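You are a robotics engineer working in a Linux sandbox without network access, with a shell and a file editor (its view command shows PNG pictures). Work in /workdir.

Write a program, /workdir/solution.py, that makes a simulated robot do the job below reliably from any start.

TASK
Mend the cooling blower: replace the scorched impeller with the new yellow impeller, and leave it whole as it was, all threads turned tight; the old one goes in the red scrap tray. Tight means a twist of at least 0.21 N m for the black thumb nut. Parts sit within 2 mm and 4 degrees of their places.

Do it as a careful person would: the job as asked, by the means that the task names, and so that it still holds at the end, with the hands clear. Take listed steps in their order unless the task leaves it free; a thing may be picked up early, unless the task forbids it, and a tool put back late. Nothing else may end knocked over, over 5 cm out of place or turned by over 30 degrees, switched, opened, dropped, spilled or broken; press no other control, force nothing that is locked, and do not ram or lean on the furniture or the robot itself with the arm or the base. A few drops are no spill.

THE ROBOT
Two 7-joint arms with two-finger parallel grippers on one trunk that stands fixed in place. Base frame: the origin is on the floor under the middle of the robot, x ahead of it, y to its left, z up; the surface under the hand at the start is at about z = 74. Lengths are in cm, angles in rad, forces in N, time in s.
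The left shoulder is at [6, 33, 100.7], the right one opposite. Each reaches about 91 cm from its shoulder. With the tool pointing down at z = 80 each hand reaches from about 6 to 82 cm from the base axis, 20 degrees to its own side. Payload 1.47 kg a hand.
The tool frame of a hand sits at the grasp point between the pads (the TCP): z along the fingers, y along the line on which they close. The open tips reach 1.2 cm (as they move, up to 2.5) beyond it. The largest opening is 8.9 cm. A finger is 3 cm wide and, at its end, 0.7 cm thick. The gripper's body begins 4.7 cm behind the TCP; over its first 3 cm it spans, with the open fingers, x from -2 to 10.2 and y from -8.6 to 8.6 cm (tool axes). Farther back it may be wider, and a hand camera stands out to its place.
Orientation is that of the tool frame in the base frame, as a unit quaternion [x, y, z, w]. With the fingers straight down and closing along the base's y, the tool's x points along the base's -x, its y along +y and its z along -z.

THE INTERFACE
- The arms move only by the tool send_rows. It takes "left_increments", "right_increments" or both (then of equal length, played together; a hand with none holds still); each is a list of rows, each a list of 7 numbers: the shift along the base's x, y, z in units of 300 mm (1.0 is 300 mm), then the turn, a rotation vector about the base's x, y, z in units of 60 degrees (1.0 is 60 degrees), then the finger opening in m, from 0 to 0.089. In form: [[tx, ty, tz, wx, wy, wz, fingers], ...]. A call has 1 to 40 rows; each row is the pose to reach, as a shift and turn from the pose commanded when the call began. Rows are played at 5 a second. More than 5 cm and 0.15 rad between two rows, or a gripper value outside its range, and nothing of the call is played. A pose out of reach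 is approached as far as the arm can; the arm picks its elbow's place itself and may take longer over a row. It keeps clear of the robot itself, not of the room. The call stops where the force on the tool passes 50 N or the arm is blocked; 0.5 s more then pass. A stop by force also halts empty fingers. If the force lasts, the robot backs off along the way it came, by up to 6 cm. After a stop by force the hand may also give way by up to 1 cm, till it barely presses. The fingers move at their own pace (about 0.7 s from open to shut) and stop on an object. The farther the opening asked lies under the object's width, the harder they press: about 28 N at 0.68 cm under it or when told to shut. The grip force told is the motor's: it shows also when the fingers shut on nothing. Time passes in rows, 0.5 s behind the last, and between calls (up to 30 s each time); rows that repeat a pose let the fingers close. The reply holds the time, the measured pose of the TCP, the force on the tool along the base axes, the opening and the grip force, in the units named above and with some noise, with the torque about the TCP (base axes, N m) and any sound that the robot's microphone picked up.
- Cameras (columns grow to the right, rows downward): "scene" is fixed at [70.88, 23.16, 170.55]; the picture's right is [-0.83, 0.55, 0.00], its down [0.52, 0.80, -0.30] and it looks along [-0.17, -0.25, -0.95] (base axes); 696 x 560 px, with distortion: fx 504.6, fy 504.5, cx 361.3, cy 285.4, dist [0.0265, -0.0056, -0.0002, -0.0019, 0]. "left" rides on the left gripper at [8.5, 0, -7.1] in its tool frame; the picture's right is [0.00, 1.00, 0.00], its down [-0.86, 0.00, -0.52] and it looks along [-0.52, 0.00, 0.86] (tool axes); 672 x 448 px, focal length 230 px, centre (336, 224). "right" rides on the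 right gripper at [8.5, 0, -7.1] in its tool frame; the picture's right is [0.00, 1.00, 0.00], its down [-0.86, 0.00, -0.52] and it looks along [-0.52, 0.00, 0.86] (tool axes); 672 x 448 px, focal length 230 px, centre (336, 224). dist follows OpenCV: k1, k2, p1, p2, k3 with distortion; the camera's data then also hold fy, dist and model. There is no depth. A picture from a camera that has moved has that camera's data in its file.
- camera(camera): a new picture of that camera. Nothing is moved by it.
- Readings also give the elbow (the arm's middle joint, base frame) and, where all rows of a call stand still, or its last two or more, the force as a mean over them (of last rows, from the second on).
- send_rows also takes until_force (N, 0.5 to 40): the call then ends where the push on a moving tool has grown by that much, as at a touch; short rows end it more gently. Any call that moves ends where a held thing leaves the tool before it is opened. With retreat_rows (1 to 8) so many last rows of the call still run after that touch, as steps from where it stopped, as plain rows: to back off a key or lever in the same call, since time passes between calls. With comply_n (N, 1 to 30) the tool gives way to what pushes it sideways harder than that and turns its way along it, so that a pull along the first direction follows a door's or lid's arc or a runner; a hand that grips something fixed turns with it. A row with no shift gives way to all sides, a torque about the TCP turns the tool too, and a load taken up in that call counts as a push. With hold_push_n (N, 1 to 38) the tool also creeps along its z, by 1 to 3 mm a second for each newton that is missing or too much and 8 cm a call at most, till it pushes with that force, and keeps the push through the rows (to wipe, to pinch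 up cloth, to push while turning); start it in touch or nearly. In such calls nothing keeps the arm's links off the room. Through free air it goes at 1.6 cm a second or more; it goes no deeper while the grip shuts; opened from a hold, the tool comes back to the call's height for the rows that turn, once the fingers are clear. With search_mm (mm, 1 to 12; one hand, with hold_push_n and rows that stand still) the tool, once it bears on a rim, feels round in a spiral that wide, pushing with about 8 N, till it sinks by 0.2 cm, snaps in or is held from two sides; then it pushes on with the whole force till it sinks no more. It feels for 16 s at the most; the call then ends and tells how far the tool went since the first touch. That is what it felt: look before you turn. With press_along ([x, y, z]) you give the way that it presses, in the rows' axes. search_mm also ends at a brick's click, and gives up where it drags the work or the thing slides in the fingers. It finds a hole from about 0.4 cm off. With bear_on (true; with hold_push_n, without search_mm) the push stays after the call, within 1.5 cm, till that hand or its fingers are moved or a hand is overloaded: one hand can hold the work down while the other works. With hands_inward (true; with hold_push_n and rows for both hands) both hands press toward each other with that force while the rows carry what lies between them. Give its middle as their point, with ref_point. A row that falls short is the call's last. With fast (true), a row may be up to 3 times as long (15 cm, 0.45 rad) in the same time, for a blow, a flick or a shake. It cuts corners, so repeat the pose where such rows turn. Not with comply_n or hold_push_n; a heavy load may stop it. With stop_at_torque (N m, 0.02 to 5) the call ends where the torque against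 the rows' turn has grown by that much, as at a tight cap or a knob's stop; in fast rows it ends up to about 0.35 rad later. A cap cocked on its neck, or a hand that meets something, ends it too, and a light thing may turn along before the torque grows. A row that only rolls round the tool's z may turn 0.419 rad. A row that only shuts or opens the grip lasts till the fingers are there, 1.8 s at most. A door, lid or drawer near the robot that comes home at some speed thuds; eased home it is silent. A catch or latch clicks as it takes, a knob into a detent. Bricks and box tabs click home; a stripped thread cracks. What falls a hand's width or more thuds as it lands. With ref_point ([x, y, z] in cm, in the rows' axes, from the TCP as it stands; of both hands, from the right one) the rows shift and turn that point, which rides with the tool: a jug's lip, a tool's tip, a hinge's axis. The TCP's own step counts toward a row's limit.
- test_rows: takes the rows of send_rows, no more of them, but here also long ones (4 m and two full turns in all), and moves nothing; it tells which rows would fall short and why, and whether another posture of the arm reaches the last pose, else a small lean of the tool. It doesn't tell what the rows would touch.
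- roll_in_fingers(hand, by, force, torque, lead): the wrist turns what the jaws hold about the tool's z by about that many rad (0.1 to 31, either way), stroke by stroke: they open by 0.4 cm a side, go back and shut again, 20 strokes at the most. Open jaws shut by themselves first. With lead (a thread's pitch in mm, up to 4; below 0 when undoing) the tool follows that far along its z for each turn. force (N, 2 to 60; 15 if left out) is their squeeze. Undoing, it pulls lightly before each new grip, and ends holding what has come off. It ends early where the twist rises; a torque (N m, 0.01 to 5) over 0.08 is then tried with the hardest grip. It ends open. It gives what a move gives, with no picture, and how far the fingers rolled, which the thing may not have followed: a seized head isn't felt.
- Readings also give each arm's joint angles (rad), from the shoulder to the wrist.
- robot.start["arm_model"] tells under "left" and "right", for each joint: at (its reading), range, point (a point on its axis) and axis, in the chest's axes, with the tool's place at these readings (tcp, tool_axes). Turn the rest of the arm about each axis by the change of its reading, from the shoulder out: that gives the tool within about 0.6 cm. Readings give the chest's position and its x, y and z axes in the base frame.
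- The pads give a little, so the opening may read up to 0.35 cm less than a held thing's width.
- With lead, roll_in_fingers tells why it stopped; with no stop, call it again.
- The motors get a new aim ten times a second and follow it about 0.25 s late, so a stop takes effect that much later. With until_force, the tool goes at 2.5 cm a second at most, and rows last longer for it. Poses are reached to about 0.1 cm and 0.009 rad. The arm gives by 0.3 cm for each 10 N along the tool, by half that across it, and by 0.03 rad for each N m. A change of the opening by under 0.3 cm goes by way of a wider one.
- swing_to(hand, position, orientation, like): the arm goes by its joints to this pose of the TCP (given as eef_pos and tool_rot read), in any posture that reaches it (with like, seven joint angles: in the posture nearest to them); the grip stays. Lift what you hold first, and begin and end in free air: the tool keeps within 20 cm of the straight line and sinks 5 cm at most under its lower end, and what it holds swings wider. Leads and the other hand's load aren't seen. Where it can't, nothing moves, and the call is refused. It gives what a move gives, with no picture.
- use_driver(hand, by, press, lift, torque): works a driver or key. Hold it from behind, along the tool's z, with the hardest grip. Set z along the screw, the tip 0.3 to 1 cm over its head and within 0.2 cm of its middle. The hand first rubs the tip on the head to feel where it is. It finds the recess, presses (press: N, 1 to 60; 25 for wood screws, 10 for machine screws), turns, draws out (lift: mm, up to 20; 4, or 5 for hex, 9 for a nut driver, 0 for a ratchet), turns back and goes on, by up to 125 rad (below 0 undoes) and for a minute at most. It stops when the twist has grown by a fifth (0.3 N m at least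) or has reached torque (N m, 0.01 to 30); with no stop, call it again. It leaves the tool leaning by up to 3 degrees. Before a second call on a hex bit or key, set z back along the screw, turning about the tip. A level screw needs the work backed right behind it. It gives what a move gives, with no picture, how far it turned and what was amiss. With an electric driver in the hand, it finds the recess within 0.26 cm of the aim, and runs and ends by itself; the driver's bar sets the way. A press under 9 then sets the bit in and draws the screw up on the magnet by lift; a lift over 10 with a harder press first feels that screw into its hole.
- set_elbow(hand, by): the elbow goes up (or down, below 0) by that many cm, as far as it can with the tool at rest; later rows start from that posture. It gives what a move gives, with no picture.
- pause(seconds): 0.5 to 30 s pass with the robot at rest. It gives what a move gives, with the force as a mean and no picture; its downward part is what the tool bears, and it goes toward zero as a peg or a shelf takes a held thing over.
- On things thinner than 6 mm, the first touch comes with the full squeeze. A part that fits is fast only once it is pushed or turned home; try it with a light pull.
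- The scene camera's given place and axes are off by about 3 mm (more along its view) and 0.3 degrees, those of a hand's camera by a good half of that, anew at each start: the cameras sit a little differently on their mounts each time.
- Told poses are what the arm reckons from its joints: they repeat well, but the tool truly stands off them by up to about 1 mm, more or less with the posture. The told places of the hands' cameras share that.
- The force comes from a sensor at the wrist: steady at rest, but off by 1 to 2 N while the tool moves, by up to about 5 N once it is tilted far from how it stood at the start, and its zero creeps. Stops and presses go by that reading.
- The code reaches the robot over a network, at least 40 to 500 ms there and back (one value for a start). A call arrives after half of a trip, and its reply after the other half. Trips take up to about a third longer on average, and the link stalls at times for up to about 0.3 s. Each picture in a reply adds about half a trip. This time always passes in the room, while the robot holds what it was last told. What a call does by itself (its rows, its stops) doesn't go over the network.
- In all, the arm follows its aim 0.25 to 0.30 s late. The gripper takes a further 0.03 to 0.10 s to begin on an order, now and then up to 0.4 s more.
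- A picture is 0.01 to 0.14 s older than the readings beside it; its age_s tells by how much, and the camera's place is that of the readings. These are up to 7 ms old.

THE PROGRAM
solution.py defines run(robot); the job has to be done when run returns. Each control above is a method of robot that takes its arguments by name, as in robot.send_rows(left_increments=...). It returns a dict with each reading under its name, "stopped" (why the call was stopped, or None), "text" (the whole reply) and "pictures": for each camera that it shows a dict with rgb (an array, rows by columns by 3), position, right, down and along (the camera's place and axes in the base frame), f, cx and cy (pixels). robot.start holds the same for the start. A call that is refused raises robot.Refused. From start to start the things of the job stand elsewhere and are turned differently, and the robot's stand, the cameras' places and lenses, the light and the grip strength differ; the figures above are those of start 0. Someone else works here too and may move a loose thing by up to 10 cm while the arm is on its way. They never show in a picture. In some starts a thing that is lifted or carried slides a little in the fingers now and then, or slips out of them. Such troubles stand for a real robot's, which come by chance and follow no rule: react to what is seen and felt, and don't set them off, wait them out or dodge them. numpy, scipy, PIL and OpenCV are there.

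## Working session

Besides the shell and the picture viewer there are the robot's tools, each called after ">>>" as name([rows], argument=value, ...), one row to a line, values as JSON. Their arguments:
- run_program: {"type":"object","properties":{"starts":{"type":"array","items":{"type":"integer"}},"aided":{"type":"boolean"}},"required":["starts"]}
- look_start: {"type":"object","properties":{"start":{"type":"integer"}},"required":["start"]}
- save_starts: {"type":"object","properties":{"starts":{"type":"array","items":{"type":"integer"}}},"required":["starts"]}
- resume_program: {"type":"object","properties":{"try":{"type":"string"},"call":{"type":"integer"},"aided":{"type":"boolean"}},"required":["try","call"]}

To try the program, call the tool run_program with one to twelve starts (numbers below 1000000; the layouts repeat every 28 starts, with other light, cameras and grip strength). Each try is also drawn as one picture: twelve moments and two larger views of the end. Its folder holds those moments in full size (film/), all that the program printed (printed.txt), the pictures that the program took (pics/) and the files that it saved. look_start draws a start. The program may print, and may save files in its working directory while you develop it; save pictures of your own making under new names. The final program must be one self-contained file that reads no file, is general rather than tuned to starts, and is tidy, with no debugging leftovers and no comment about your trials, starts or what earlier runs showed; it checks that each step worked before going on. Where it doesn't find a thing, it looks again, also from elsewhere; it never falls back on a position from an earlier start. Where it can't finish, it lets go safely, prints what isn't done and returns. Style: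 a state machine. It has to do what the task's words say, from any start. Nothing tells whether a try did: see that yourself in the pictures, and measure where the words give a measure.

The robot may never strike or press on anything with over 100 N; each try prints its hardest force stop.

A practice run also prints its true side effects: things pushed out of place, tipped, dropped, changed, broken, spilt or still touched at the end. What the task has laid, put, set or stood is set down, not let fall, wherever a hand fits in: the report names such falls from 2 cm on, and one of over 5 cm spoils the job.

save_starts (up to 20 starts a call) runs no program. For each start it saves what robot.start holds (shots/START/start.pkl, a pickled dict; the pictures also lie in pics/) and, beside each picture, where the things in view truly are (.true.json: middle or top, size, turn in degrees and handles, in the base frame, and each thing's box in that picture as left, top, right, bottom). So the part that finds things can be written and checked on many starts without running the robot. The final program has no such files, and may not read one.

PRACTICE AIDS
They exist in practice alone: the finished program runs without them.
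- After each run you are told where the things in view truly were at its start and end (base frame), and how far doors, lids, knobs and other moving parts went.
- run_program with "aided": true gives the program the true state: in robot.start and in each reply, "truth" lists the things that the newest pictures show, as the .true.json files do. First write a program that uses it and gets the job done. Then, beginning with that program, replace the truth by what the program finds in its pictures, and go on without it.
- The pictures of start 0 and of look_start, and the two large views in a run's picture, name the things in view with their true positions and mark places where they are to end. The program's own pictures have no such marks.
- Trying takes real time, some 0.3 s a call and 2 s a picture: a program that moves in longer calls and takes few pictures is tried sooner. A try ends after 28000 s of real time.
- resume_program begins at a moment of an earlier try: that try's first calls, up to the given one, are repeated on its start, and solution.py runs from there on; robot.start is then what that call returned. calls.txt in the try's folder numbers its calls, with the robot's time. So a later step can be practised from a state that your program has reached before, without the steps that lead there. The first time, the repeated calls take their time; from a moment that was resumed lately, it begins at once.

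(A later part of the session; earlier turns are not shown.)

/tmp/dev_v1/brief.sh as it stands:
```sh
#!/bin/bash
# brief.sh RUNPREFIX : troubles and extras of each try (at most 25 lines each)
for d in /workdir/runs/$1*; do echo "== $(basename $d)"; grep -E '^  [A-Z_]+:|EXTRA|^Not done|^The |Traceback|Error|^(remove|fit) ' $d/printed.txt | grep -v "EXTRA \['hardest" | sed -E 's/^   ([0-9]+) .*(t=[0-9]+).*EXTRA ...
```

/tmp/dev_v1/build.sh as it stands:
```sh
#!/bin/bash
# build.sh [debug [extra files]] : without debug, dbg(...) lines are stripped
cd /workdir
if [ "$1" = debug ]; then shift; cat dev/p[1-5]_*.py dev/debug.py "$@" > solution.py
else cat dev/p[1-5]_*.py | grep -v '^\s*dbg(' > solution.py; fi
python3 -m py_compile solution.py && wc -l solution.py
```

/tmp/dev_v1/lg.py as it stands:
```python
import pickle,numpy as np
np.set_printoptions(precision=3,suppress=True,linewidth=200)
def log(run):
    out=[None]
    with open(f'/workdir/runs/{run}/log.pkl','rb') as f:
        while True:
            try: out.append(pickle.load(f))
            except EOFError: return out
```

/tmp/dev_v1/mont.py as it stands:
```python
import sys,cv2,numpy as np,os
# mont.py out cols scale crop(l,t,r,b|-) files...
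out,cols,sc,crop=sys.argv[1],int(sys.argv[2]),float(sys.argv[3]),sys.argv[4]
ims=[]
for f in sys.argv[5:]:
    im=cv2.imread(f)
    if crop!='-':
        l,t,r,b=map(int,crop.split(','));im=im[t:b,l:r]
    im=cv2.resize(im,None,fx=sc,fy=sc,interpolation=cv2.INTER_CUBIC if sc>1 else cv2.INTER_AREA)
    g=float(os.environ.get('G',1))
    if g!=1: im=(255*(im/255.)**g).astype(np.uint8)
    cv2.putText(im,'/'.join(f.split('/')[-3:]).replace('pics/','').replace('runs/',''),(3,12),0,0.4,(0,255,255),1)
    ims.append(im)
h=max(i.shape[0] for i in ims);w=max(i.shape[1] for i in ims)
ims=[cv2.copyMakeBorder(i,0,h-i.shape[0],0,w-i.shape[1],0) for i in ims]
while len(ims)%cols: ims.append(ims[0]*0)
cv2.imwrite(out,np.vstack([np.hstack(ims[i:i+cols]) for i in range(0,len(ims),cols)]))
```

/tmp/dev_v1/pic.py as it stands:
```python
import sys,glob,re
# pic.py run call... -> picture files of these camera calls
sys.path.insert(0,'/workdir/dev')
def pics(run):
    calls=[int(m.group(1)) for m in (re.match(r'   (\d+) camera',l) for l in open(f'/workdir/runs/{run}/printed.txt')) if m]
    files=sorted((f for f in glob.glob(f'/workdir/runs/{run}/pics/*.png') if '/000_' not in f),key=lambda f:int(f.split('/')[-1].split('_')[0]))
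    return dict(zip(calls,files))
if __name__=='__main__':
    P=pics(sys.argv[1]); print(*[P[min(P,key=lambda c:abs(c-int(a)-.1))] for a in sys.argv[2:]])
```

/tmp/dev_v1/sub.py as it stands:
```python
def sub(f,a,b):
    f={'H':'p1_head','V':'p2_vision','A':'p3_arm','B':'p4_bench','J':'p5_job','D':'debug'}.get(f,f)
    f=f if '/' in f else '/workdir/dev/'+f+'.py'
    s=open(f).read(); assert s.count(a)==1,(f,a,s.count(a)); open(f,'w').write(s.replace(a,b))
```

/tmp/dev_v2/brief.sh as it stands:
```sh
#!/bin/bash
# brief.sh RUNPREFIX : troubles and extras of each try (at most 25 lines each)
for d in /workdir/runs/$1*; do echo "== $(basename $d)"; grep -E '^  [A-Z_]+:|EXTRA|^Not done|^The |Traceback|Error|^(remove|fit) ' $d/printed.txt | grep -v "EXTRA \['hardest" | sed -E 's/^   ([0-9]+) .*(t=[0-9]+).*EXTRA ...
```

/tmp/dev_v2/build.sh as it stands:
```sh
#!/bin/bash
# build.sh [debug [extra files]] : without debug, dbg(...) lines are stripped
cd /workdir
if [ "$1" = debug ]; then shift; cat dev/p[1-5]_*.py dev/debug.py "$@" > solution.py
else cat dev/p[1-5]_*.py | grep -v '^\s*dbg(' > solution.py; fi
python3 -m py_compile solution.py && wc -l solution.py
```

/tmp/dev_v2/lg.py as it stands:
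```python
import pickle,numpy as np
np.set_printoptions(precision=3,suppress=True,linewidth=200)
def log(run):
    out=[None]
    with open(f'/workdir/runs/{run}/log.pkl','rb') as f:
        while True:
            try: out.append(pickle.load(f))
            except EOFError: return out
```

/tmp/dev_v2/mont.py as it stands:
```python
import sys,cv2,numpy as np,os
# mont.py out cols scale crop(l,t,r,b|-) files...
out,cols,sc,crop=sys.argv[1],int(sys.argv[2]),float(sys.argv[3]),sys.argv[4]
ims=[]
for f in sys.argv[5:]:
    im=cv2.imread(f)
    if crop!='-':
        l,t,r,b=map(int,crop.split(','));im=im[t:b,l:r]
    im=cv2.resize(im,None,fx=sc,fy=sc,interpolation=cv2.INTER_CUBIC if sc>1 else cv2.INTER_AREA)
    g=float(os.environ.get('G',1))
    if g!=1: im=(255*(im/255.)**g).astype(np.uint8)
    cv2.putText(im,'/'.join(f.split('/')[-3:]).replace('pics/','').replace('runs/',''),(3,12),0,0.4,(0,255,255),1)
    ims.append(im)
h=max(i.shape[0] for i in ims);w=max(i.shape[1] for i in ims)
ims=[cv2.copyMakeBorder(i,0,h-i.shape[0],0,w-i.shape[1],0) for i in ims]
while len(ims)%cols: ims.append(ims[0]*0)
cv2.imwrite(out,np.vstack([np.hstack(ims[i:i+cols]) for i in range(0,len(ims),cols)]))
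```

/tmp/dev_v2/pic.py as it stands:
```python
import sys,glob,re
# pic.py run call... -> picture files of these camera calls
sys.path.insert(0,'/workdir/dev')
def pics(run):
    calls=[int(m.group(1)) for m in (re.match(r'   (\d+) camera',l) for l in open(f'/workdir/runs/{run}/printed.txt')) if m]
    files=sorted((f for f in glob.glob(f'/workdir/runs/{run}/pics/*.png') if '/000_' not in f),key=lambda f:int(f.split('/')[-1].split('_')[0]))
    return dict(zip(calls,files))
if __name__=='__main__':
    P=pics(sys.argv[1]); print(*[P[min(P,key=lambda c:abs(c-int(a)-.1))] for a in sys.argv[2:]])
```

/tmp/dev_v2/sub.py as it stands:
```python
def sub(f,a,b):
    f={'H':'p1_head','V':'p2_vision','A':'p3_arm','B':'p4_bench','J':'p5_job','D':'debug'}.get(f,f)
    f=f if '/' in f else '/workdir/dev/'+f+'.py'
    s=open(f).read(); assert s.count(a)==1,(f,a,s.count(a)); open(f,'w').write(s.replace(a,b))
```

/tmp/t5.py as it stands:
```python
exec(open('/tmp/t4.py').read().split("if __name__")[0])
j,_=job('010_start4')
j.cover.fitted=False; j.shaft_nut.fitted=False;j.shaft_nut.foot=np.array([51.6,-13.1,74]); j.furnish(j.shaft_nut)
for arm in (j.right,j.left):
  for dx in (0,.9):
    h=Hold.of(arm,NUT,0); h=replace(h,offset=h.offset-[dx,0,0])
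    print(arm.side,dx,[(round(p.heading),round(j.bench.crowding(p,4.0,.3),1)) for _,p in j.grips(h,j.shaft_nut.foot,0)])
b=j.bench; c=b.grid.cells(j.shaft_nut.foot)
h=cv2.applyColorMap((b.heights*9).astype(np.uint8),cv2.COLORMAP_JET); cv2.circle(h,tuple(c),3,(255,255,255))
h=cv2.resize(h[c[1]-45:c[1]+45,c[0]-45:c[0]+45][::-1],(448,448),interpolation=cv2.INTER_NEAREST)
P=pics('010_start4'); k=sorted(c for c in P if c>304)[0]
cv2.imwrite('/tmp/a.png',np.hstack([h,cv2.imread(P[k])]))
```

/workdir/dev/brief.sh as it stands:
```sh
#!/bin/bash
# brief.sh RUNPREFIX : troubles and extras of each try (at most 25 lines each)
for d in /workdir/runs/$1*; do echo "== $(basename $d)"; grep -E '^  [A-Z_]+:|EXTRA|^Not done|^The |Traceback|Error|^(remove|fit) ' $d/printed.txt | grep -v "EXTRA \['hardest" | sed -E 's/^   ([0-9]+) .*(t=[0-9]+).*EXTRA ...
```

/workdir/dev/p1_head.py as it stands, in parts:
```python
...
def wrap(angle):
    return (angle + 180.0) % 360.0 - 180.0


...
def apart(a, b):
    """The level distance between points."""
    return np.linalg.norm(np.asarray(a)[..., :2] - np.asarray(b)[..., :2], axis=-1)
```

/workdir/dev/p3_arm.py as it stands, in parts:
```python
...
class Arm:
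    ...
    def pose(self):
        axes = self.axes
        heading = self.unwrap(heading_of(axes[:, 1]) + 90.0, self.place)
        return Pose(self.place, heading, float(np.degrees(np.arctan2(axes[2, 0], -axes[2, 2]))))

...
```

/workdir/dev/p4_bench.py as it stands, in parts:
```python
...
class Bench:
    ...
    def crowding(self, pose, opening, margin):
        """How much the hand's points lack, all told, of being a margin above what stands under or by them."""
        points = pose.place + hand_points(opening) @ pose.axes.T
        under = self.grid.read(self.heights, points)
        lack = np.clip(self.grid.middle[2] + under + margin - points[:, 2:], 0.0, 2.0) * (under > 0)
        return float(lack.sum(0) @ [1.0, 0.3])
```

View /tmp/a.png

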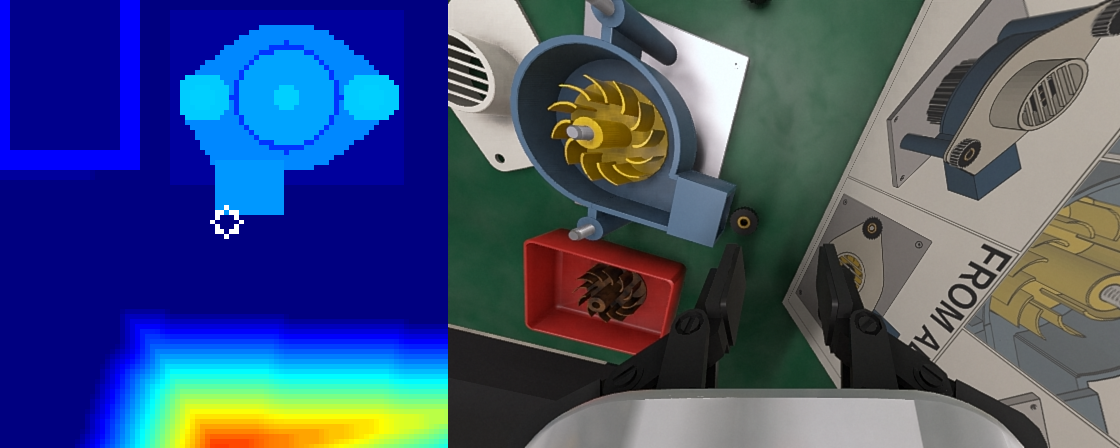

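```bash
cd /workdir; python3 - <<'E'
import sys; sys.path.insert(0,'dev')
from sub import sub
sub('B','''        self.heights = ndimage.maximum_filter(heights, 3)
''','''        self.heights = np.dstack([heights, ndimage.maximum_filter(heights, 3)])
''')
sub('B','''of being a margin above what stands under them."""''','''of being a margin above what stands under or by them."""''')
sub('B','''        return float(np.clip(self.grid.middle[2] + under + margin - points[:, 2], 0.0, 2.0) @ (under > 0))
''','''        lack = np.clip(self.grid.middle[2] + under + margin - points[:, 2:], 0.0, 2.0) * (under > 0)
        return float(lack.sum(0) @ [1.0, 0.3])
''')
sub('A','''for x in (2.0, 3.0, 4.0, 5.0)]''','''for x in np.arange(1.0, 5.5, 0.5)]''')
sub('J','''                    + 30.0 * self.bench.crowding(pose, part.kind.opening, 0.3)
                    + 30.0 * sum(abs(wrap(pose.heading - heading)) < 30.0 for heading in self.tried))
''','''                    + 30.0 * self.bench.crowding(pose, part.kind.opening, 0.3) + 150.0 * sum(failed))
''')
sub('J','''            return (hold.lean + 25.0''','''            failed = [apart(pose.place, old.place) < 3.0 and abs(pose.heading - old.heading) < 15.0 for old in self.tried]
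            return (hold.lean + 25.0''')
sub('J','self.tried.append(pose.heading)','self.tried.append(pose)')
sub('J','''    SWERVES = np.array([0.0, 20.0, -20.0, 40.0, -40.0, 60.0, -60.0, 80.0, -80.0, 100.0, -100.0, 120.0, -120.0])
''','''    SWERVES = np.array(sorted(np.arange(-128.0, 129.0, 16.0), key=abs))
''')
E
dev/build.sh debug; python3 /tmp/t5.py; python3 /tmp/t4.py | grep nut
```

```text
1441 solution.py
right 0 [(24, 33.4), (8, 26.3), (40, 38.5), (-8, 29.4), (56, 45.4), (-24, 36.9), (72, 45.6), (-40, 36.6), (88, 58.3), (-56, 27.8), (104, 39.3), (-72, 18.6), (120, 37.5), (-88, 12.9), (136, 34.6), (-104, 4.3), (152, 39.2)]
right 0.9 [(24, 41.0), (8, 28.6), (40, 47.2), (-8, 38.9), (56, 56.1), (-24, 36.4), (72, 59.8), (-40, 26.0), (88, 67.9), (-56, 20.4), (104, 50.9), (-72, 14.9), (120, 44.0), (-88, 6.6), (136, 38.1), (-104, 3.8), (152, 32.7)]
left 0 []
left 0.9 []
   nut right 0.0 True -104 4.334999999999967
Traceback (most recent call last):
  File "/tmp/t5.py", line 9, in <module>
    h=cv2.applyColorMap((b.heights*9).astype(np.uint8),cv2.COLORMAP_JET); cv2.circle(h,tuple(c),3,(255,255,255))
cv2.error: OpenCV(4.12.0) /io/opencv/modules/imgproc/src/colormap.cpp:736: error: (-5:Bad argument) cv::ColorMap only supports source images of type CV_8UC1 or CV_8UC3 in function 'operator()'
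```

>>> run_program(starts=[4,7,10,22,25,3,6,9,14,16,17,18], aided=true)

```text
start 4: the program ran to its end; ended at 1032 s after 568 calls; force stops 0; side effects: none; picture: runs/012_start4/film.png
truly, at the start (base frame, cm): yellow impeller middle [74.8, -1.9, 75.6], turned 171.0 degrees; blower cover middle [56.5, -3.1, 82.9], turned 180.0 degrees; black thumb nut middle [56.5, -3.0, 82.9], turned 180.0 degrees; black thumb nut middle [63.3, -3.0, 82.5], turned 180.0 degrees; black thumb nut middle [49.7, -3.0, 82.5], turned 180.0 degrees; scorched impeller middle [56.5, -3.0, 80.6], turned 180.0 degrees; scrap tray top [38.8, -1.5, 74.4], turned 180.0 degrees; red scrap tray middle [38.8, -1.5, 75.8], turned 180.0 degrees; leaflet middle [63.7, -30.5, 87.3], turned 178.0 degrees
truly, at the end (base frame, cm): yellow impeller middle [56.5, -3.0, 80.6], turned 177.0 degrees; blower cover middle [56.5, -3.0, 82.9], turned 180.0 degrees; black thumb nut middle [56.5, -3.0, 82.9], turned -48.0 degrees; black thumb nut middle [63.3, -3.0, 82.5], turned -53.0 degrees; black thumb nut middle [49.7, -3.0, 82.5], turned -55.0 degrees; scorched impeller middle [38.9, -1.3, 76.0], turned -167.0 degrees; scrap tray top [38.8, -1.5, 74.4], turned 180.0 degrees; leaflet middle [63.7, -30.5, 87.3], turned 178.0 degrees; red scrap tray middle [38.8, -1.5, 75.8], turned 180.0 degrees

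start 7: the program ran to its end; ended at 1150 s after 569 calls; force stops 0; side effects: none; picture: runs/012_start7/film.png
truly, at the start (base frame, cm): yellow impeller middle [75.8, -13.8, 75.6], turned -84.0 degrees; blower cover middle [56.5, -8.0, 82.9], turned 180.0 degrees; black thumb nut middle [56.5, -8.0, 82.9], turned -180.0 degrees; black thumb nut middle [63.3, -8.0, 82.5], turned -180.0 degrees; black thumb nut middle [49.7, -8.0, 82.5], turned -180.0 degrees; scorched impeller middle [56.5, -8.0, 80.6], turned -180.0 degrees; scrap tray top [38.8, -6.5, 74.4], turned 180.0 degrees; leaflet middle [50.7, -36.8, 87.3], turned -171.0 degrees; red scrap tray middle [38.8, -6.5, 75.8], turned 180.0 degrees
truly, at the end (base frame, cm): yellow impeller middle [56.5, -8.0, 80.6], turned -73.0 degrees; blower cover middle [56.5, -8.1, 82.9], turned 180.0 degrees; black thumb nut middle [56.5, -8.0, 82.9], turned -46.0 degrees; black thumb nut middle [63.3, -8.0, 82.5], turned -50.0 degrees; black thumb nut middle [49.7, -8.0, 82.5], turned -65.0 degrees; scorched impeller middle [38.8, -6.3, 76.0], turned -167.0 degrees; scrap tray top [38.8, -6.5, 74.4], turned 180.0 degrees; leaflet middle [50.7, -36.8, 87.3], turned -171.0 degrees; red scrap tray middle [38.8, -6.5, 75.8], turned 180.0 degrees

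start 10: the program ran to its end; ended at 1103 s after 596 calls; force stops 0; side effects: none; picture: runs/012_start10/film.png
truly, at the start (base frame, cm): yellow impeller middle [82.2, 7.2, 75.6], turned 15.0 degrees; blower cover middle [61.5, -3.1, 82.9], turned 180.0 degrees; black thumb nut middle [61.5, -3.0, 82.9], turned 180.0 degrees; black thumb nut middle [68.3, -3.0, 82.5], turned 180.0 degrees; black thumb nut middle [54.7, -3.0, 82.5], turned 180.0 degrees; scorched impeller middle [61.5, -3.0, 80.6], turned 180.0 degrees; scrap tray top [43.8, -1.5, 74.4], turned 180.0 degrees; leaflet middle [57.8, -25.4, 87.3], turned -173.0 degrees; red scrap tray middle [43.8, -1.5, 75.8], turned 180.0 degrees
truly, at the end (base frame, cm): yellow impeller middle [61.5, -3.0, 80.6], turned 11.0 degrees; blower cover middle [61.5, -3.1, 82.9], turned 180.0 degrees; black thumb nut middle [61.5, -3.0, 82.9], turned -48.0 degrees; black thumb nut middle [68.3, -3.0, 82.5], turned -53.0 degrees; black thumb nut middle [54.7, -3.0, 82.5], turned -39.0 degrees; scorched impeller middle [43.8, -1.3, 76.0], turned -169.0 degrees; scrap tray top [43.8, -1.5, 74.4], turned 180.0 degrees; leaflet middle [57.8, -25.4, 87.3], turned -173.0 degrees; red scrap tray middle [43.8, -1.5, 75.8], turned 180.0 degrees

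start 22: the program ran to its end; ended at 1102 s after 607 calls; force stops 0; side effects: none; picture: runs/012_start22/film.png
truly, at the start (base frame, cm): yellow impeller middle [83.4, -8.2, 75.6], turned 20.0 degrees; blower cover middle [61.5, -3.1, 82.9], turned 180.0 degrees; black thumb nut middle [61.5, -3.0, 82.9], turned 180.0 degrees; black thumb nut middle [68.3, -3.0, 82.5], turned 180.0 degrees; black thumb nut middle [54.7, -3.0, 82.5], turned 180.0 degrees; scorched impeller middle [61.5, -3.0, 80.6], turned 180.0 degrees; scrap tray top [43.8, -1.5, 74.4], turned 180.0 degrees; red scrap tray middle [43.8, -1.5, 75.8], turned 180.0 degrees; leaflet middle [56.4, -34.7, 87.3], turned -179.0 degrees
truly, at the end (base frame, cm): yellow impeller middle [61.5, -3.0, 80.6], turned 30.0 degrees; blower cover middle [61.6, -3.1, 82.9], turned 180.0 degrees; black thumb nut middle [61.5, -3.0, 82.9], turned -59.0 degrees; black thumb nut middle [68.3, -3.0, 82.5], turned -55.0 degrees; black thumb nut middle [54.7, -3.0, 82.5], turned -54.0 degrees; scorched impeller middle [44.0, -1.4, 76.0], turned -171.0 degrees; scrap tray top [43.8, -1.5, 74.4], turned 180.0 degrees; leaflet middle [56.4, -34.7, 87.3], turned -179.0 degrees; red scrap tray middle [43.8, -1.5, 75.8], turned 180.0 degrees

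start 25: the program ran to its end; ended at 1293 s after 638 calls; force stops 0; side effects: none; picture: runs/012_start25/film.png
truly, at the start (base frame, cm): yellow impeller middle [83.9, -0.3, 75.6], turned -1.0 degrees; blower cover middle [61.5, -8.0, 82.9], turned 180.0 degrees; black thumb nut middle [61.5, -8.0, 82.9], turned -180.0 degrees; black thumb nut middle [68.3, -8.0, 82.5], turned -180.0 degrees; black thumb nut middle [54.7, -8.0, 82.5], turned -180.0 degrees; scorched impeller middle [61.5, -8.0, 80.6], turned -180.0 degrees; scrap tray top [43.8, -6.5, 74.4], turned 180.0 degrees; leaflet middle [63.5, -33.1, 87.3], turned -175.0 degrees; red scrap tray middle [43.8, -6.5, 75.8], turned 180.0 degrees
truly, at the end (base frame, cm): yellow impeller middle [61.5, -8.0, 80.6], turned -3.0 degrees; blower cover middle [61.5, -8.1, 82.9], turned 180.0 degrees; black thumb nut middle [61.5, -8.0, 82.9], turned -52.0 degrees; black thumb nut middle [68.3, -8.0, 82.5], turned -58.0 degrees; black thumb nut middle [54.7, -8.0, 82.5], turned -55.0 degrees; scorched impeller middle [43.9, -6.2, 76.0], turned -170.0 degrees; scrap tray top [43.8, -6.5, 74.4], turned 180.0 degrees; leaflet middle [63.5, -33.1, 87.3], turned -175.0 degrees; red scrap tray middle [43.8, -6.5, 75.8], turned 180.0 degrees

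start 3: the program ran to its end; ended at 1216 s after 564 calls; force stops 0; side effects: none; picture: runs/012_start3/film.png
truly, at the start (base frame, cm): yellow impeller middle [74.0, -6.3, 75.6], turned 34.0 degrees; blower cover middle [61.5, -3.0, 82.9], turned 180.0 degrees; black thumb nut middle [61.5, -3.0, 82.9], turned -180.0 degrees; black thumb nut middle [68.3, -3.0, 82.5], turned -180.0 degrees; black thumb nut middle [54.7, -3.0, 82.5], turned -180.0 degrees; scorched impeller middle [61.5, -3.0, 80.6], turned -180.0 degrees; scrap tray top [43.8, -1.5, 74.4], turned 180.0 degrees; red scrap tray middle [43.8, -1.5, 75.8], turned 180.0 degrees; leaflet middle [63.2, -33.8, 87.3], turned -170.0 degrees
truly, at the end (base frame, cm): yellow impeller middle [61.5, -3.0, 80.6], turned 41.0 degrees; blower cover middle [61.5, -3.1, 82.9], turned 179.0 degrees; black thumb nut middle [61.5, -3.0, 82.9], turned -52.0 degrees; black thumb nut middle [68.3, -3.0, 82.5], turned -36.0 degrees; black thumb nut middle [54.7, -3.0, 82.5], turned -57.0 degrees; scorched impeller middle [43.8, -1.4, 76.0], turned -169.0 degrees; scrap tray top [43.8, -1.5, 74.4], turned -180.0 degrees; leaflet middle [63.2, -33.8, 87.3], turned -170.0 degrees; red scrap tray middle [43.8, -1.5, 75.8], turned -180.0 degrees

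start 6: the program ran to its end; ended at 743 s after 543 calls; force stops 0; side effects: none; picture: runs/012_start6/film.png
truly, at the start (base frame, cm): yellow impeller middle [77.6, -2.5, 75.6], turned -164.0 degrees; blower cover middle [61.5, -3.0, 82.9], turned 180.0 degrees; black thumb nut middle [61.5, -3.0, 82.9], turned -180.0 degrees; black thumb nut middle [68.3, -3.0, 82.5], turned -180.0 degrees; black thumb nut middle [54.7, -3.0, 82.5], turned -180.0 degrees; scrap tray top [43.8, -1.5, 74.4], turned 180.0 degrees; red scrap tray middle [43.8, -1.5, 75.8], turned 180.0 degrees; leaflet middle [65.0, -27.8, 87.3], turned 177.0 degrees
truly, at the end (base frame, cm): yellow impeller middle [61.5, -3.0, 80.6], turned -159.0 degrees; blower cover middle [59.1, 10.6, 75.5], turned -180.0 degrees; black thumb nut middle [53.7, -17.1, 74.7], turned 141.0 degrees; black thumb nut middle [72.8, -13.3, 74.7], turned -142.0 degrees; black thumb nut middle [67.2, -14.2, 74.7], turned -152.0 degrees; scorched impeller middle [43.9, -1.4, 76.0], turned -169.0 degrees; scrap tray top [43.8, -1.5, 74.4], turned 180.0 degrees; leaflet middle [65.3, -29.0, 87.3], turned 180.0 degrees; red scrap tray middle [43.8, -1.5, 75.8], turned 180.0 degrees

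start 9: the program ran to its end; ended at 1065 s after 569 calls; force stops 0; side effects: none; picture: runs/012_start9/film.png
truly, at the start (base frame, cm): yellow impeller middle [77.5, -3.5, 75.6], turned -12.0 degrees; blower cover middle [61.5, -3.1, 82.9], turned 180.0 degrees; black thumb nut middle [61.5, -3.0, 82.9], turned 180.0 degrees; black thumb nut middle [68.3, -3.0, 82.5], turned 180.0 degrees; black thumb nut middle [54.7, -3.0, 82.5], turned 180.0 degrees; scorched impeller middle [61.5, -3.0, 80.6], turned 180.0 degrees; scrap tray top [43.8, -1.5, 74.4], turned 180.0 degrees; red scrap tray middle [43.8, -1.5, 75.8], turned 180.0 degrees; leaflet middle [65.1, -26.1, 87.3], turned -179.0 degrees
truly, at the end (base frame, cm): yellow impeller middle [61.5, -3.0, 80.6], turned -6.0 degrees; blower cover middle [61.4, -3.1, 82.9], turned 180.0 degrees; black thumb nut middle [61.5, -3.0, 82.9], turned -46.0 degrees; black thumb nut middle [68.3, -3.0, 82.5], turned -50.0 degrees; black thumb nut middle [54.7, -3.0, 82.5], turned -83.0 degrees; scorched impeller middle [43.7, -1.4, 76.0], turned -169.0 degrees; scrap tray top [43.8, -1.5, 74.4], turned 180.0 degrees; leaflet middle [65.1, -26.1, 87.3], turned -179.0 degrees; red scrap tray middle [43.8, -1.5, 75.8], turned 180.0 degrees

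start 14: the program ran to its end; ended at 1219 s after 599 calls; force stops 0; side effects: none; picture: runs/012_start14/film.png
truly, at the start (base frame, cm): yellow impeller middle [79.8, -2.4, 75.6], turned -168.0 degrees; blower cover middle [56.5, -8.1, 82.9], turned 180.0 degrees; black thumb nut middle [56.5, -8.0, 82.9], turned 180.0 degrees; black thumb nut middle [63.3, -8.0, 82.5], turned 180.0 degrees; black thumb nut middle [49.7, -8.0, 82.5], turned 180.0 degrees; scorched impeller middle [56.5, -8.0, 80.6], turned 180.0 degrees; scrap tray top [38.8, -6.5, 74.4], turned 180.0 degrees; leaflet middle [54.6, -39.5, 87.3], turned -180.0 degrees; red scrap tray middle [38.8, -6.5, 75.8], turned 180.0 degrees
truly, at the end (base frame, cm): yellow impeller middle [56.5, -8.0, 80.6], turned -165.0 degrees; blower cover middle [56.5, -8.1, 82.9], turned 180.0 degrees; black thumb nut middle [56.5, -8.0, 82.9], turned -52.0 degrees; black thumb nut middle [63.3, -8.0, 82.5], turned -51.0 degrees; black thumb nut middle [49.7, -8.0, 82.5], turned -54.0 degrees; scorched impeller middle [38.9, -6.4, 76.0], turned -168.0 degrees; scrap tray top [38.8, -6.5, 74.4], turned 180.0 degrees; leaflet middle [54.6, -39.5, 87.3], turned -180.0 degrees; red scrap tray middle [38.8, -6.5, 75.8], turned 180.0 degrees

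start 16: the program ran to its end; ended at 1157 s after 667 calls; force stops 0; side effects: none; picture: runs/012_start16/film.png
truly, at the start (base frame, cm): yellow impeller middle [76.6, -7.6, 75.6], turned 138.0 degrees; blower cover middle [61.5, -8.1, 82.9], turned 180.0 degrees; black thumb nut middle [61.5, -8.0, 82.9], turned 180.0 degrees; black thumb nut middle [68.3, -8.0, 82.5], turned 180.0 degrees; black thumb nut middle [54.7, -8.0, 82.5], turned 180.0 degrees; scorched impeller middle [61.5, -8.0, 80.6], turned 180.0 degrees; scrap tray top [43.8, -6.5, 74.4], turned 180.0 degrees; red scrap tray middle [43.8, -6.5, 75.8], turned 180.0 degrees; leaflet middle [60.4, -33.7, 87.3], turned 170.0 degrees
truly, at the end (base frame, cm): yellow impeller middle [61.5, -8.0, 80.6], turned 143.0 degrees; blower cover middle [61.5, -8.1, 82.9], turned 180.0 degrees; black thumb nut middle [61.5, -8.0, 82.9], turned -49.0 degrees; black thumb nut middle [68.3, -8.0, 82.5], turned -57.0 degrees; black thumb nut middle [54.7, -8.0, 82.5], turned -60.0 degrees; scorched impeller middle [43.8, -6.3, 76.0], turned -174.0 degrees; scrap tray top [43.8, -6.5, 74.4], turned 180.0 degrees; leaflet middle [60.4, -33.7, 87.3], turned 170.0 degrees; red scrap tray middle [43.8, -6.5, 75.8], turned 180.0 degrees

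start 17: the program ran to its end; ended at 1139 s after 555 calls; force stops 0; side effects: none; picture: runs/012_start17/film.png
truly, at the start (base frame, cm): yellow impeller middle [70.1, 3.4, 75.6], turned 19.0 degrees; blower cover middle [56.5, -3.1, 82.9], turned 180.0 degrees; black thumb nut middle [56.5, -3.0, 82.9], turned 180.0 degrees; black thumb nut middle [63.3, -3.0, 82.5], turned 180.0 degrees; black thumb nut middle [49.7, -3.0, 82.5], turned 180.0 degrees; scorched impeller middle [56.5, -3.0, 80.6], turned 180.0 degrees; scrap tray top [38.8, -1.5, 74.4], turned 180.0 degrees; red scrap tray middle [38.8, -1.5, 75.8], turned 180.0 degrees; leaflet middle [55.6, -31.1, 87.3], turned 177.0 degrees
truly, at the end (base frame, cm): yellow impeller middle [56.5, -3.0, 80.6], turned 20.0 degrees; blower cover middle [56.6, -3.1, 82.9], turned 180.0 degrees; black thumb nut middle [56.5, -3.0, 82.9], turned -65.0 degrees; black thumb nut middle [63.3, -3.0, 82.5], turned -50.0 degrees; black thumb nut middle [49.7, -3.0, 82.5], turned -48.0 degrees; scorched impeller middle [39.0, -1.4, 76.0], turned -167.0 degrees; scrap tray top [38.8, -1.5, 74.4], turned 180.0 degrees; leaflet middle [55.6, -31.1, 87.3], turned 177.0 degrees; red scrap tray middle [38.8, -1.5, 75.8], turned 180.0 degrees

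start 18: the program ran to its end; ended at 1122 s after 573 calls; force stops 0; side effects: none; picture: runs/012_start18/film.png
truly, at the start (base frame, cm): yellow impeller middle [77.0, -0.7, 75.6], turned -5.0 degrees; blower cover middle [61.5, -8.1, 82.9], turned 180.0 degrees; black thumb nut middle [61.5, -8.0, 82.9], turned 180.0 degrees; black thumb nut middle [68.3, -8.0, 82.5], turned 180.0 degrees; black thumb nut middle [54.7, -8.0, 82.5], turned 180.0 degrees; scorched impeller middle [61.5, -8.0, 80.6], turned 180.0 degrees; scrap tray top [43.8, -6.5, 74.4], turned 180.0 degrees; leaflet middle [63.6, -35.0, 87.3], turned -167.0 degrees; red scrap tray middle [43.8, -6.5, 75.8], turned 180.0 degrees
truly, at the end (base frame, cm): yellow impeller middle [61.5, -8.0, 80.6], turned -5.0 degrees; blower cover middle [61.5, -8.1, 82.9], turned 180.0 degrees; black thumb nut middle [61.5, -8.0, 82.9], turned -47.0 degrees; black thumb nut middle [68.3, -8.0, 82.5], turned -64.0 degrees; black thumb nut middle [54.7, -8.0, 82.5], turned -54.0 degrees; scorched impeller middle [44.0, -6.3, 76.0], turned -169.0 degrees; scrap tray top [43.8, -6.5, 74.4], turned 180.0 degrees; leaflet middle [63.6, -35.0, 87.3], turned -167.0 degrees; red scrap tray middle [43.8, -6.5, 75.8], turned 180.0 degrees
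```

```bash
cd /workdir; dev/brief.sh 012 14; grep -h "tight at" runs/012*/printed.txt | sort | uniq -c
```

```text
== 012_start10
The blower is mended.
== 012_start14
 [fit the cover]
  PICK_UP: the cover is no longer where it was seen
The blower is mended.
== 012_start16
 [fit the cover]
  PICK_UP: the cover is no longer where it was seen
  SET_ASIDE: the cover has slid in the fingers
 [fit the far cover nut]
  START_THREAD: stopped in row 3 (right hand): the held thing left the tool; the commanded pose is now the measured one
The blower is mended.
== 012_start17
The blower is mended.
== 012_start18
 [remove the far cover nut]
  SET_ASIDE: the right hand fell short of its aim
 [fit the far cover nut]
  SET_ASIDE: the far cover nut has slid in the fingers
The blower is mended.
== 012_start22
 [fit the cover]
  PICK_UP: the cover is no longer where it was seen
The blower is mended.
== 012_start25
The blower is mended.
== 012_start3
The blower is mended.
== 012_start4
 [fit the yellow impeller]
  288 t=551 ['the right tool went since the first touch: [-0.1, -0.05, -0.01]']
 [fit the cover]
  392 t=732 ['the right tool went since the first touch: [0.0, 0.01, -1.17]']
The blower is mended.
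== 012_start6
 [remove the shaft nut]
  237 t=420 ['heard: thud']
  SET_ASIDE: stopped in row 22 (right hand): the held thing left the tool; the commanded pose is now the measured one
 [fit the shaft nut]
      8   PICK_UP: the shaft nut is not to be seen
Not done: fit the shaft nut, fit the cover, fit the far cover nut, fit the near cover nut
== 012_start7
The blower is mended.
== 012_start9
The blower is mended.
      7   tight at 0.28 N m
     26   tight at 0.35 N m
```

```bash
cd /workdir
s(){ sed -E 's/ T=\[[^]]*\]//; s/ j3=[-0-9.]+//; s/\(right hand\): //; s/; the commanded pose is now the measured one//' | cut -c1-190; }
awk '/^   23[2-9] /,/^   24[0-9] /' runs/012_start6/printed.txt | s | head -14; grep -n "truth leaflet\|truth black\|ranged" runs/012_start6/printed.txt | head -24 | cut -c1-150; echo; grep -B5 -A3 "fell short" runs/012_start18/printed.txt | s; echo; grep -B8 -A6 "  START_THREAD" runs/012_start16/printed.txt | s; grep -h -B2 "no longer" runs/012*/printed.txt | cut -c1-140
```

```text
   232 r 9 t=409 p=[61.49, -3.01, 85.79] h=133.3 F=[-0.2, 0.1, -0.2] w=2.79 g=13.5   
   233 r 8 t=412 p=[61.52, -3.02, 86.38] h=133.1 F=[-0.4, 0.1, -0.5] w=2.79 g=13.2 {'until_force': 4.0}  
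   234 r 2 t=413 p=[61.48, -3.03, 86.88] h=133.1 F=[-0.2, 0.0, -0.6] w=2.79 g=13.6 {'until_force': 15.0}  
   235 r 1 t=414 p=[61.52, -3.0, 87.69] h=133.1 F=[-0.5, 0.0, -0.6] w=2.79 g=13.3   
   236 r set_elbow t=415 p=[61.54, -3.03, 87.66] h=133.0 F=[-0.2, 0.2, -0.6] w=2.79 g=13.1 {'hand': 'right', 'by': 15}  
   237 r 23 t=420 p=[51.62, -12.06, 87.63] h=-4.4 F=[-0.2, 0.1, -0.1] w=2.23 g=0.1  STOP stopped in row 22 the held thing left the tool EXTRA ['heard: thud']
  SET_ASIDE: stopped in row 22 the held thing left the tool
   238 r 3 t=421 p=[50.35, -13.44, 87.69] h=-24.0 F=[-0.5, 0.0, -0.5] w=2.23 g=0.2   
   239 r 12 t=424 p=[50.36, -13.39, 81.78] h=-23.9 F=[-0.4, 0.0, -0.2] w=2.23 g=0.0 {'until_force': 8.0}  
   240 r 17 t=428 p=[50.34, -13.39, 77.78] h=-23.9 F=[-0.1, 0.3, -0.3] w=2.23 g=0.1 {'until_force': 6.0}  
9:      truth black thumb nut (54.7, -3.0, 82.5) -180.0 0
10:      truth black thumb nut (61.5, -3.0, 82.9) -180.0 0
11:      truth black thumb nut (68.3, -3.0, 82.5) -180.0 0
13:      truth leaflet (65.0, -27.8, 87.3) 177.0 0
106:      truth black thumb nut (67.2, -14.2, 74.7) -152.0 0
176:      truth black thumb nut (72.8, -13.3, 74.7) -142.0 0
269:      truth black thumb nut (53.7, -16.5, 75.4) 146.0 146
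345:      truth black thumb nut (53.7, -17.1, 74.7) 141.0 180
346:      truth leaflet (65.3, -28.7, 87.3) 179.0 0
347:   # ranged shaft nut None None
359:   # ranged shaft nut None None
368:   # ranged shaft nut None None
375:   # ranged shaft nut None None
383:      truth leaflet (65.3, -28.9, 87.3) 179.0 0
384:   # ranged shaft nut None None
396:   # ranged shaft nut None None
405:   # ranged shaft nut None None
412:   # ranged shaft nut None None
420:   # ranged shaft nut None None
432:   # ranged shaft nut None None
441:   # ranged shaft nut None None
448:   # ranged shaft nut None None
456:      truth leaflet (65.3, -29.0, 87.3) 179.0 0
457:   # ranged shaft nut None None

   151 r 8 t=300 p=[68.25, -8.01, 85.91] h=126.7 F=[-0.1, -0.3, -0.5] w=2.79 g=21.7 {'until_force': 4.0}  
   152 r 2 t=302 p=[68.25, -8.02, 86.46] h=126.7 F=[-0.2, -0.3, -0.7] w=2.79 g=22.0 {'until_force': 15.0}  
   153 r 2 t=303 p=[68.27, -8.03, 88.35] h=126.7 F=[0.1, -0.2, -0.4] w=2.79 g=21.5   
   154 r set_elbow t=305 p=[68.72, -8.52, 89.03] h=126.3 F=[1.1, -2.3, 2.1] w=2.79 g=20.8 {'hand': 'right', 'by': 15}  
   155 r 17 t=309 p=[67.4, -18.59, 87.64] h=13.3 F=[0.1, -0.1, -0.5] w=2.79 g=21.1   
  SET_ASIDE: the right hand fell short of its aim
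   156 r 1 t=310 p=[67.42, -18.66, 88.35] h=13.4 F=[0.1, -0.5, -0.3] w=2.79 g=21.9   
   157 r 1 t=311 p=[67.91, -19.18, 88.41] h=12.6 F=[-0.1, 0.1, -0.5] w=2.79 g=21.1   
   158 r 14 t=315 p=[67.95, -19.14, 81.68] h=12.7 F=[-0.3, -0.3, -0.6] w=2.79 g=21.1 {'until_force': 8.0}  

   514 r 9 t=868 p=[68.4, -8.0, 84.73] h=127.3 F=[-0.2, 0.4, -0.2] w=4.0 g=0.1   
   515 r 1 t=869 p=[68.25, -8.02, 84.62] h=127.0 F=[-0.2, 0.3, 0.1] w=4.0 g=0.1   
   516 r 1 t=870 p=[68.25, -8.02, 84.63] h=127.0 F=[-0.2, 0.2, 0.2] w=2.81 g=6.6   
   517 r 9 t=873 p=[68.29, -8.02, 84.6] h=-82.9 F=[-0.4, 0.6, 0.3] w=2.76 g=7.1 {'stop_at_torque': 0.12}  
   518 r 1 t=875 p=[68.28, -8.04, 84.59] h=-82.9 F=[-0.2, 0.3, -0.1] w=4.0 g=0.1   
   519 r 9 t=877 p=[68.27, -8.01, 84.51] h=127.0 F=[-0.8, 0.2, -0.3] w=4.0 g=0.1   
   520 r 1 t=878 p=[68.27, -8.05, 84.54] h=127.0 F=[0.4, 0.5, -0.1] w=2.76 g=5.7   
   521 r 9 t=879 p=[68.28, -8.06, 84.48] h=105.2 F=[-0.8, 0.0, 0.4] w=2.76 g=6.0 {'stop_at_torque': 0.12} STOP stopped in row 3 the held thing left the tool 
  START_THREAD: stopped in row 3 the held thing left the tool
   522 r 1 t=880 p=[68.29, -8.06, 84.48] h=105.5 F=[-0.3, 0.2, -0.2] w=3.92 g=0.0   
   523 r 3 t=881 p=[68.2, -8.05, 88.22] h=105.5 F=[-0.2, 0.3, -0.4] w=3.92 g=0.1   
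   524 r 4 t=883 p=[68.38, -8.01, 88.19] h=126.9 F=[-0.6, 0.1, 0.1] w=3.92 g=0.0   
   525 r 2 t=884 p=[68.31, -8.07, 87.31] h=126.9 F=[-0.5, 0.1, -0.1] w=3.92 g=0.1 {'until_force': 8.0}  
   526 camera right
      truth black thumb nut (68.3, -8.0, 82.5) -46.0 0
      truth blower cover (73.6, -23.3, 75.5) -179.0 0
   # pick right 0.0 90.24 True [ 65.349 -21.762  77.06 ] None 0.24 119.885
  PICK_UP: the cover is no longer where it was seen
--
      truth blower cover (58.5, 6.1, 75.5) -178.0 0
   # pick right 0.0 90.22 True [61.441  5.638 77.   ] None 0.22 113.445
  PICK_UP: the cover is no longer where it was seen
--
      truth blower cover (77.0, -17.7, 75.5) 177.0 0
   # pick right 0.0 90.462 True [ 70.43  -16.543  77.01 ] None 0.462 114.645
  PICK_UP: the cover is no longer where it was seen
```

```bash
cd /workdir; cat > dev/moved.py <<'E'
import sys; sys.path.insert(0,'/workdir/dev')
from lg import *
from scipy.spatial.transform import Rotation as R
import glob
for d in sorted(glob.glob(f'/workdir/runs/{sys.argv[1]}*/log.pkl')):
    run=d.split('/')[-2]; L=log(run); prev={}; n=0
    for i,e in enumerate(L):
        if not e: continue
        for t in e[2].get('truth',[]):
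            if t['name'] in ('leaflet','red scrap tray'):
                k=(t['centre'],abs(t['yaw']))
                if prev.setdefault(t['name'],k)!=k and n<5:
                    n+=1; r=e[2]; A=R.from_quat(r['right_tool_rot']).as_matrix()
                    print(run,i,e[0],t['name'],k,'tcp',r['right_eef_pos'],'z',A[:,2].round(2),'h',round(np.degrees(np.arctan2(A[1,1],A[0,1]))+90),'elb',r['right_elbow'],r['right_contact_force'])
                prev[t['name']]=k
E
python3 dev/moved.py 012; grep -h "# load\|# held" runs/012_start1[68]/printed.txt | grep -A1 -B1 "cover" | cut -c1-100 | head -24; grep -h "# pick" runs/012_start16/printed.txt | cut -c1-60; python3 dev/mont.py /tmp/a.png 2 1 - $(python3 dev/pic.py 012_start6 $(grep -B14 "ranged" runs/012_start6/printed.txt | grep camera | head -2 | awk '{print $1}'))
```

```text
012_start14 395 send_rows leaflet ([108.5, -38.4, 87.3], 180.0) tcp [66.74, -24.35, 89.39] z [ 0.2   0.03 -0.98] h 8 elb [22.39, -31.8, 125.5] [-0.1, 0.8, 1.3]
   # held [-0.01  -0.011  0.008]
   # load cover None
   # held [ 0.003  0.019 -0.012]
   # load cover [ 0.006 -0.004  0.   ]
   # held [-0.045 -0.021  0.08 ]
   # load far cover nut [0.002 0.001 0.   ]
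   # held [-0.042 -0.051 -0.03 ]
   # load near cover nut [-0.001  0.    -0.   ]
   # held [ 0.038 -0.031 -0.021]
--
   # held [0.042 0.002 0.018]
   # load cover [ 0.006 -0.003 -0.   ]
   # held [ 0.001 -0.059  0.04 ]
   # load far cover nut [-0.185  0.001 -0.   ]
   # held [-0.105  0.009 -0.07 ]
   # load far cover nut [ 0.    -0.002 -0.   ]
   # held [-0.036 -0.038 -0.02 ]
   # load near cover nut [-0.001 -0.003  0.   ]
   # pick right 12.0 19.797 True [76.535 -7.622 77.2  ] [76.
   # pick right 0.0 -29.714 True [ 50.37 -18.35  75.5 ] [ 50
   # pick right 0.0 90.22 True [61.441  5.638 77.   ] None 0
   # pick right 0.0 36.712 True [58.514  6.146 77.   ] [58.5
   # pick right 0.0 90.107 True [61.504  5.477 77.   ] [61.5
   # pick right 0.0 12.317 True [ 72.72  -18.443  75.5  ] [ 
   # pick right 0.0 -34.841 True [ 64.658 -19.298  75.5  ] [Traceback (most recent call last):
  File "/workdir/dev/moved.py", line 13, in <module>
    n+=1; r=e[2]; A=R.from_quat(r['right_tool_rot']).as_matrix()
                                ~^^^^^^^^^^^^^^^^^^
KeyError: 'right_tool_rot'
```

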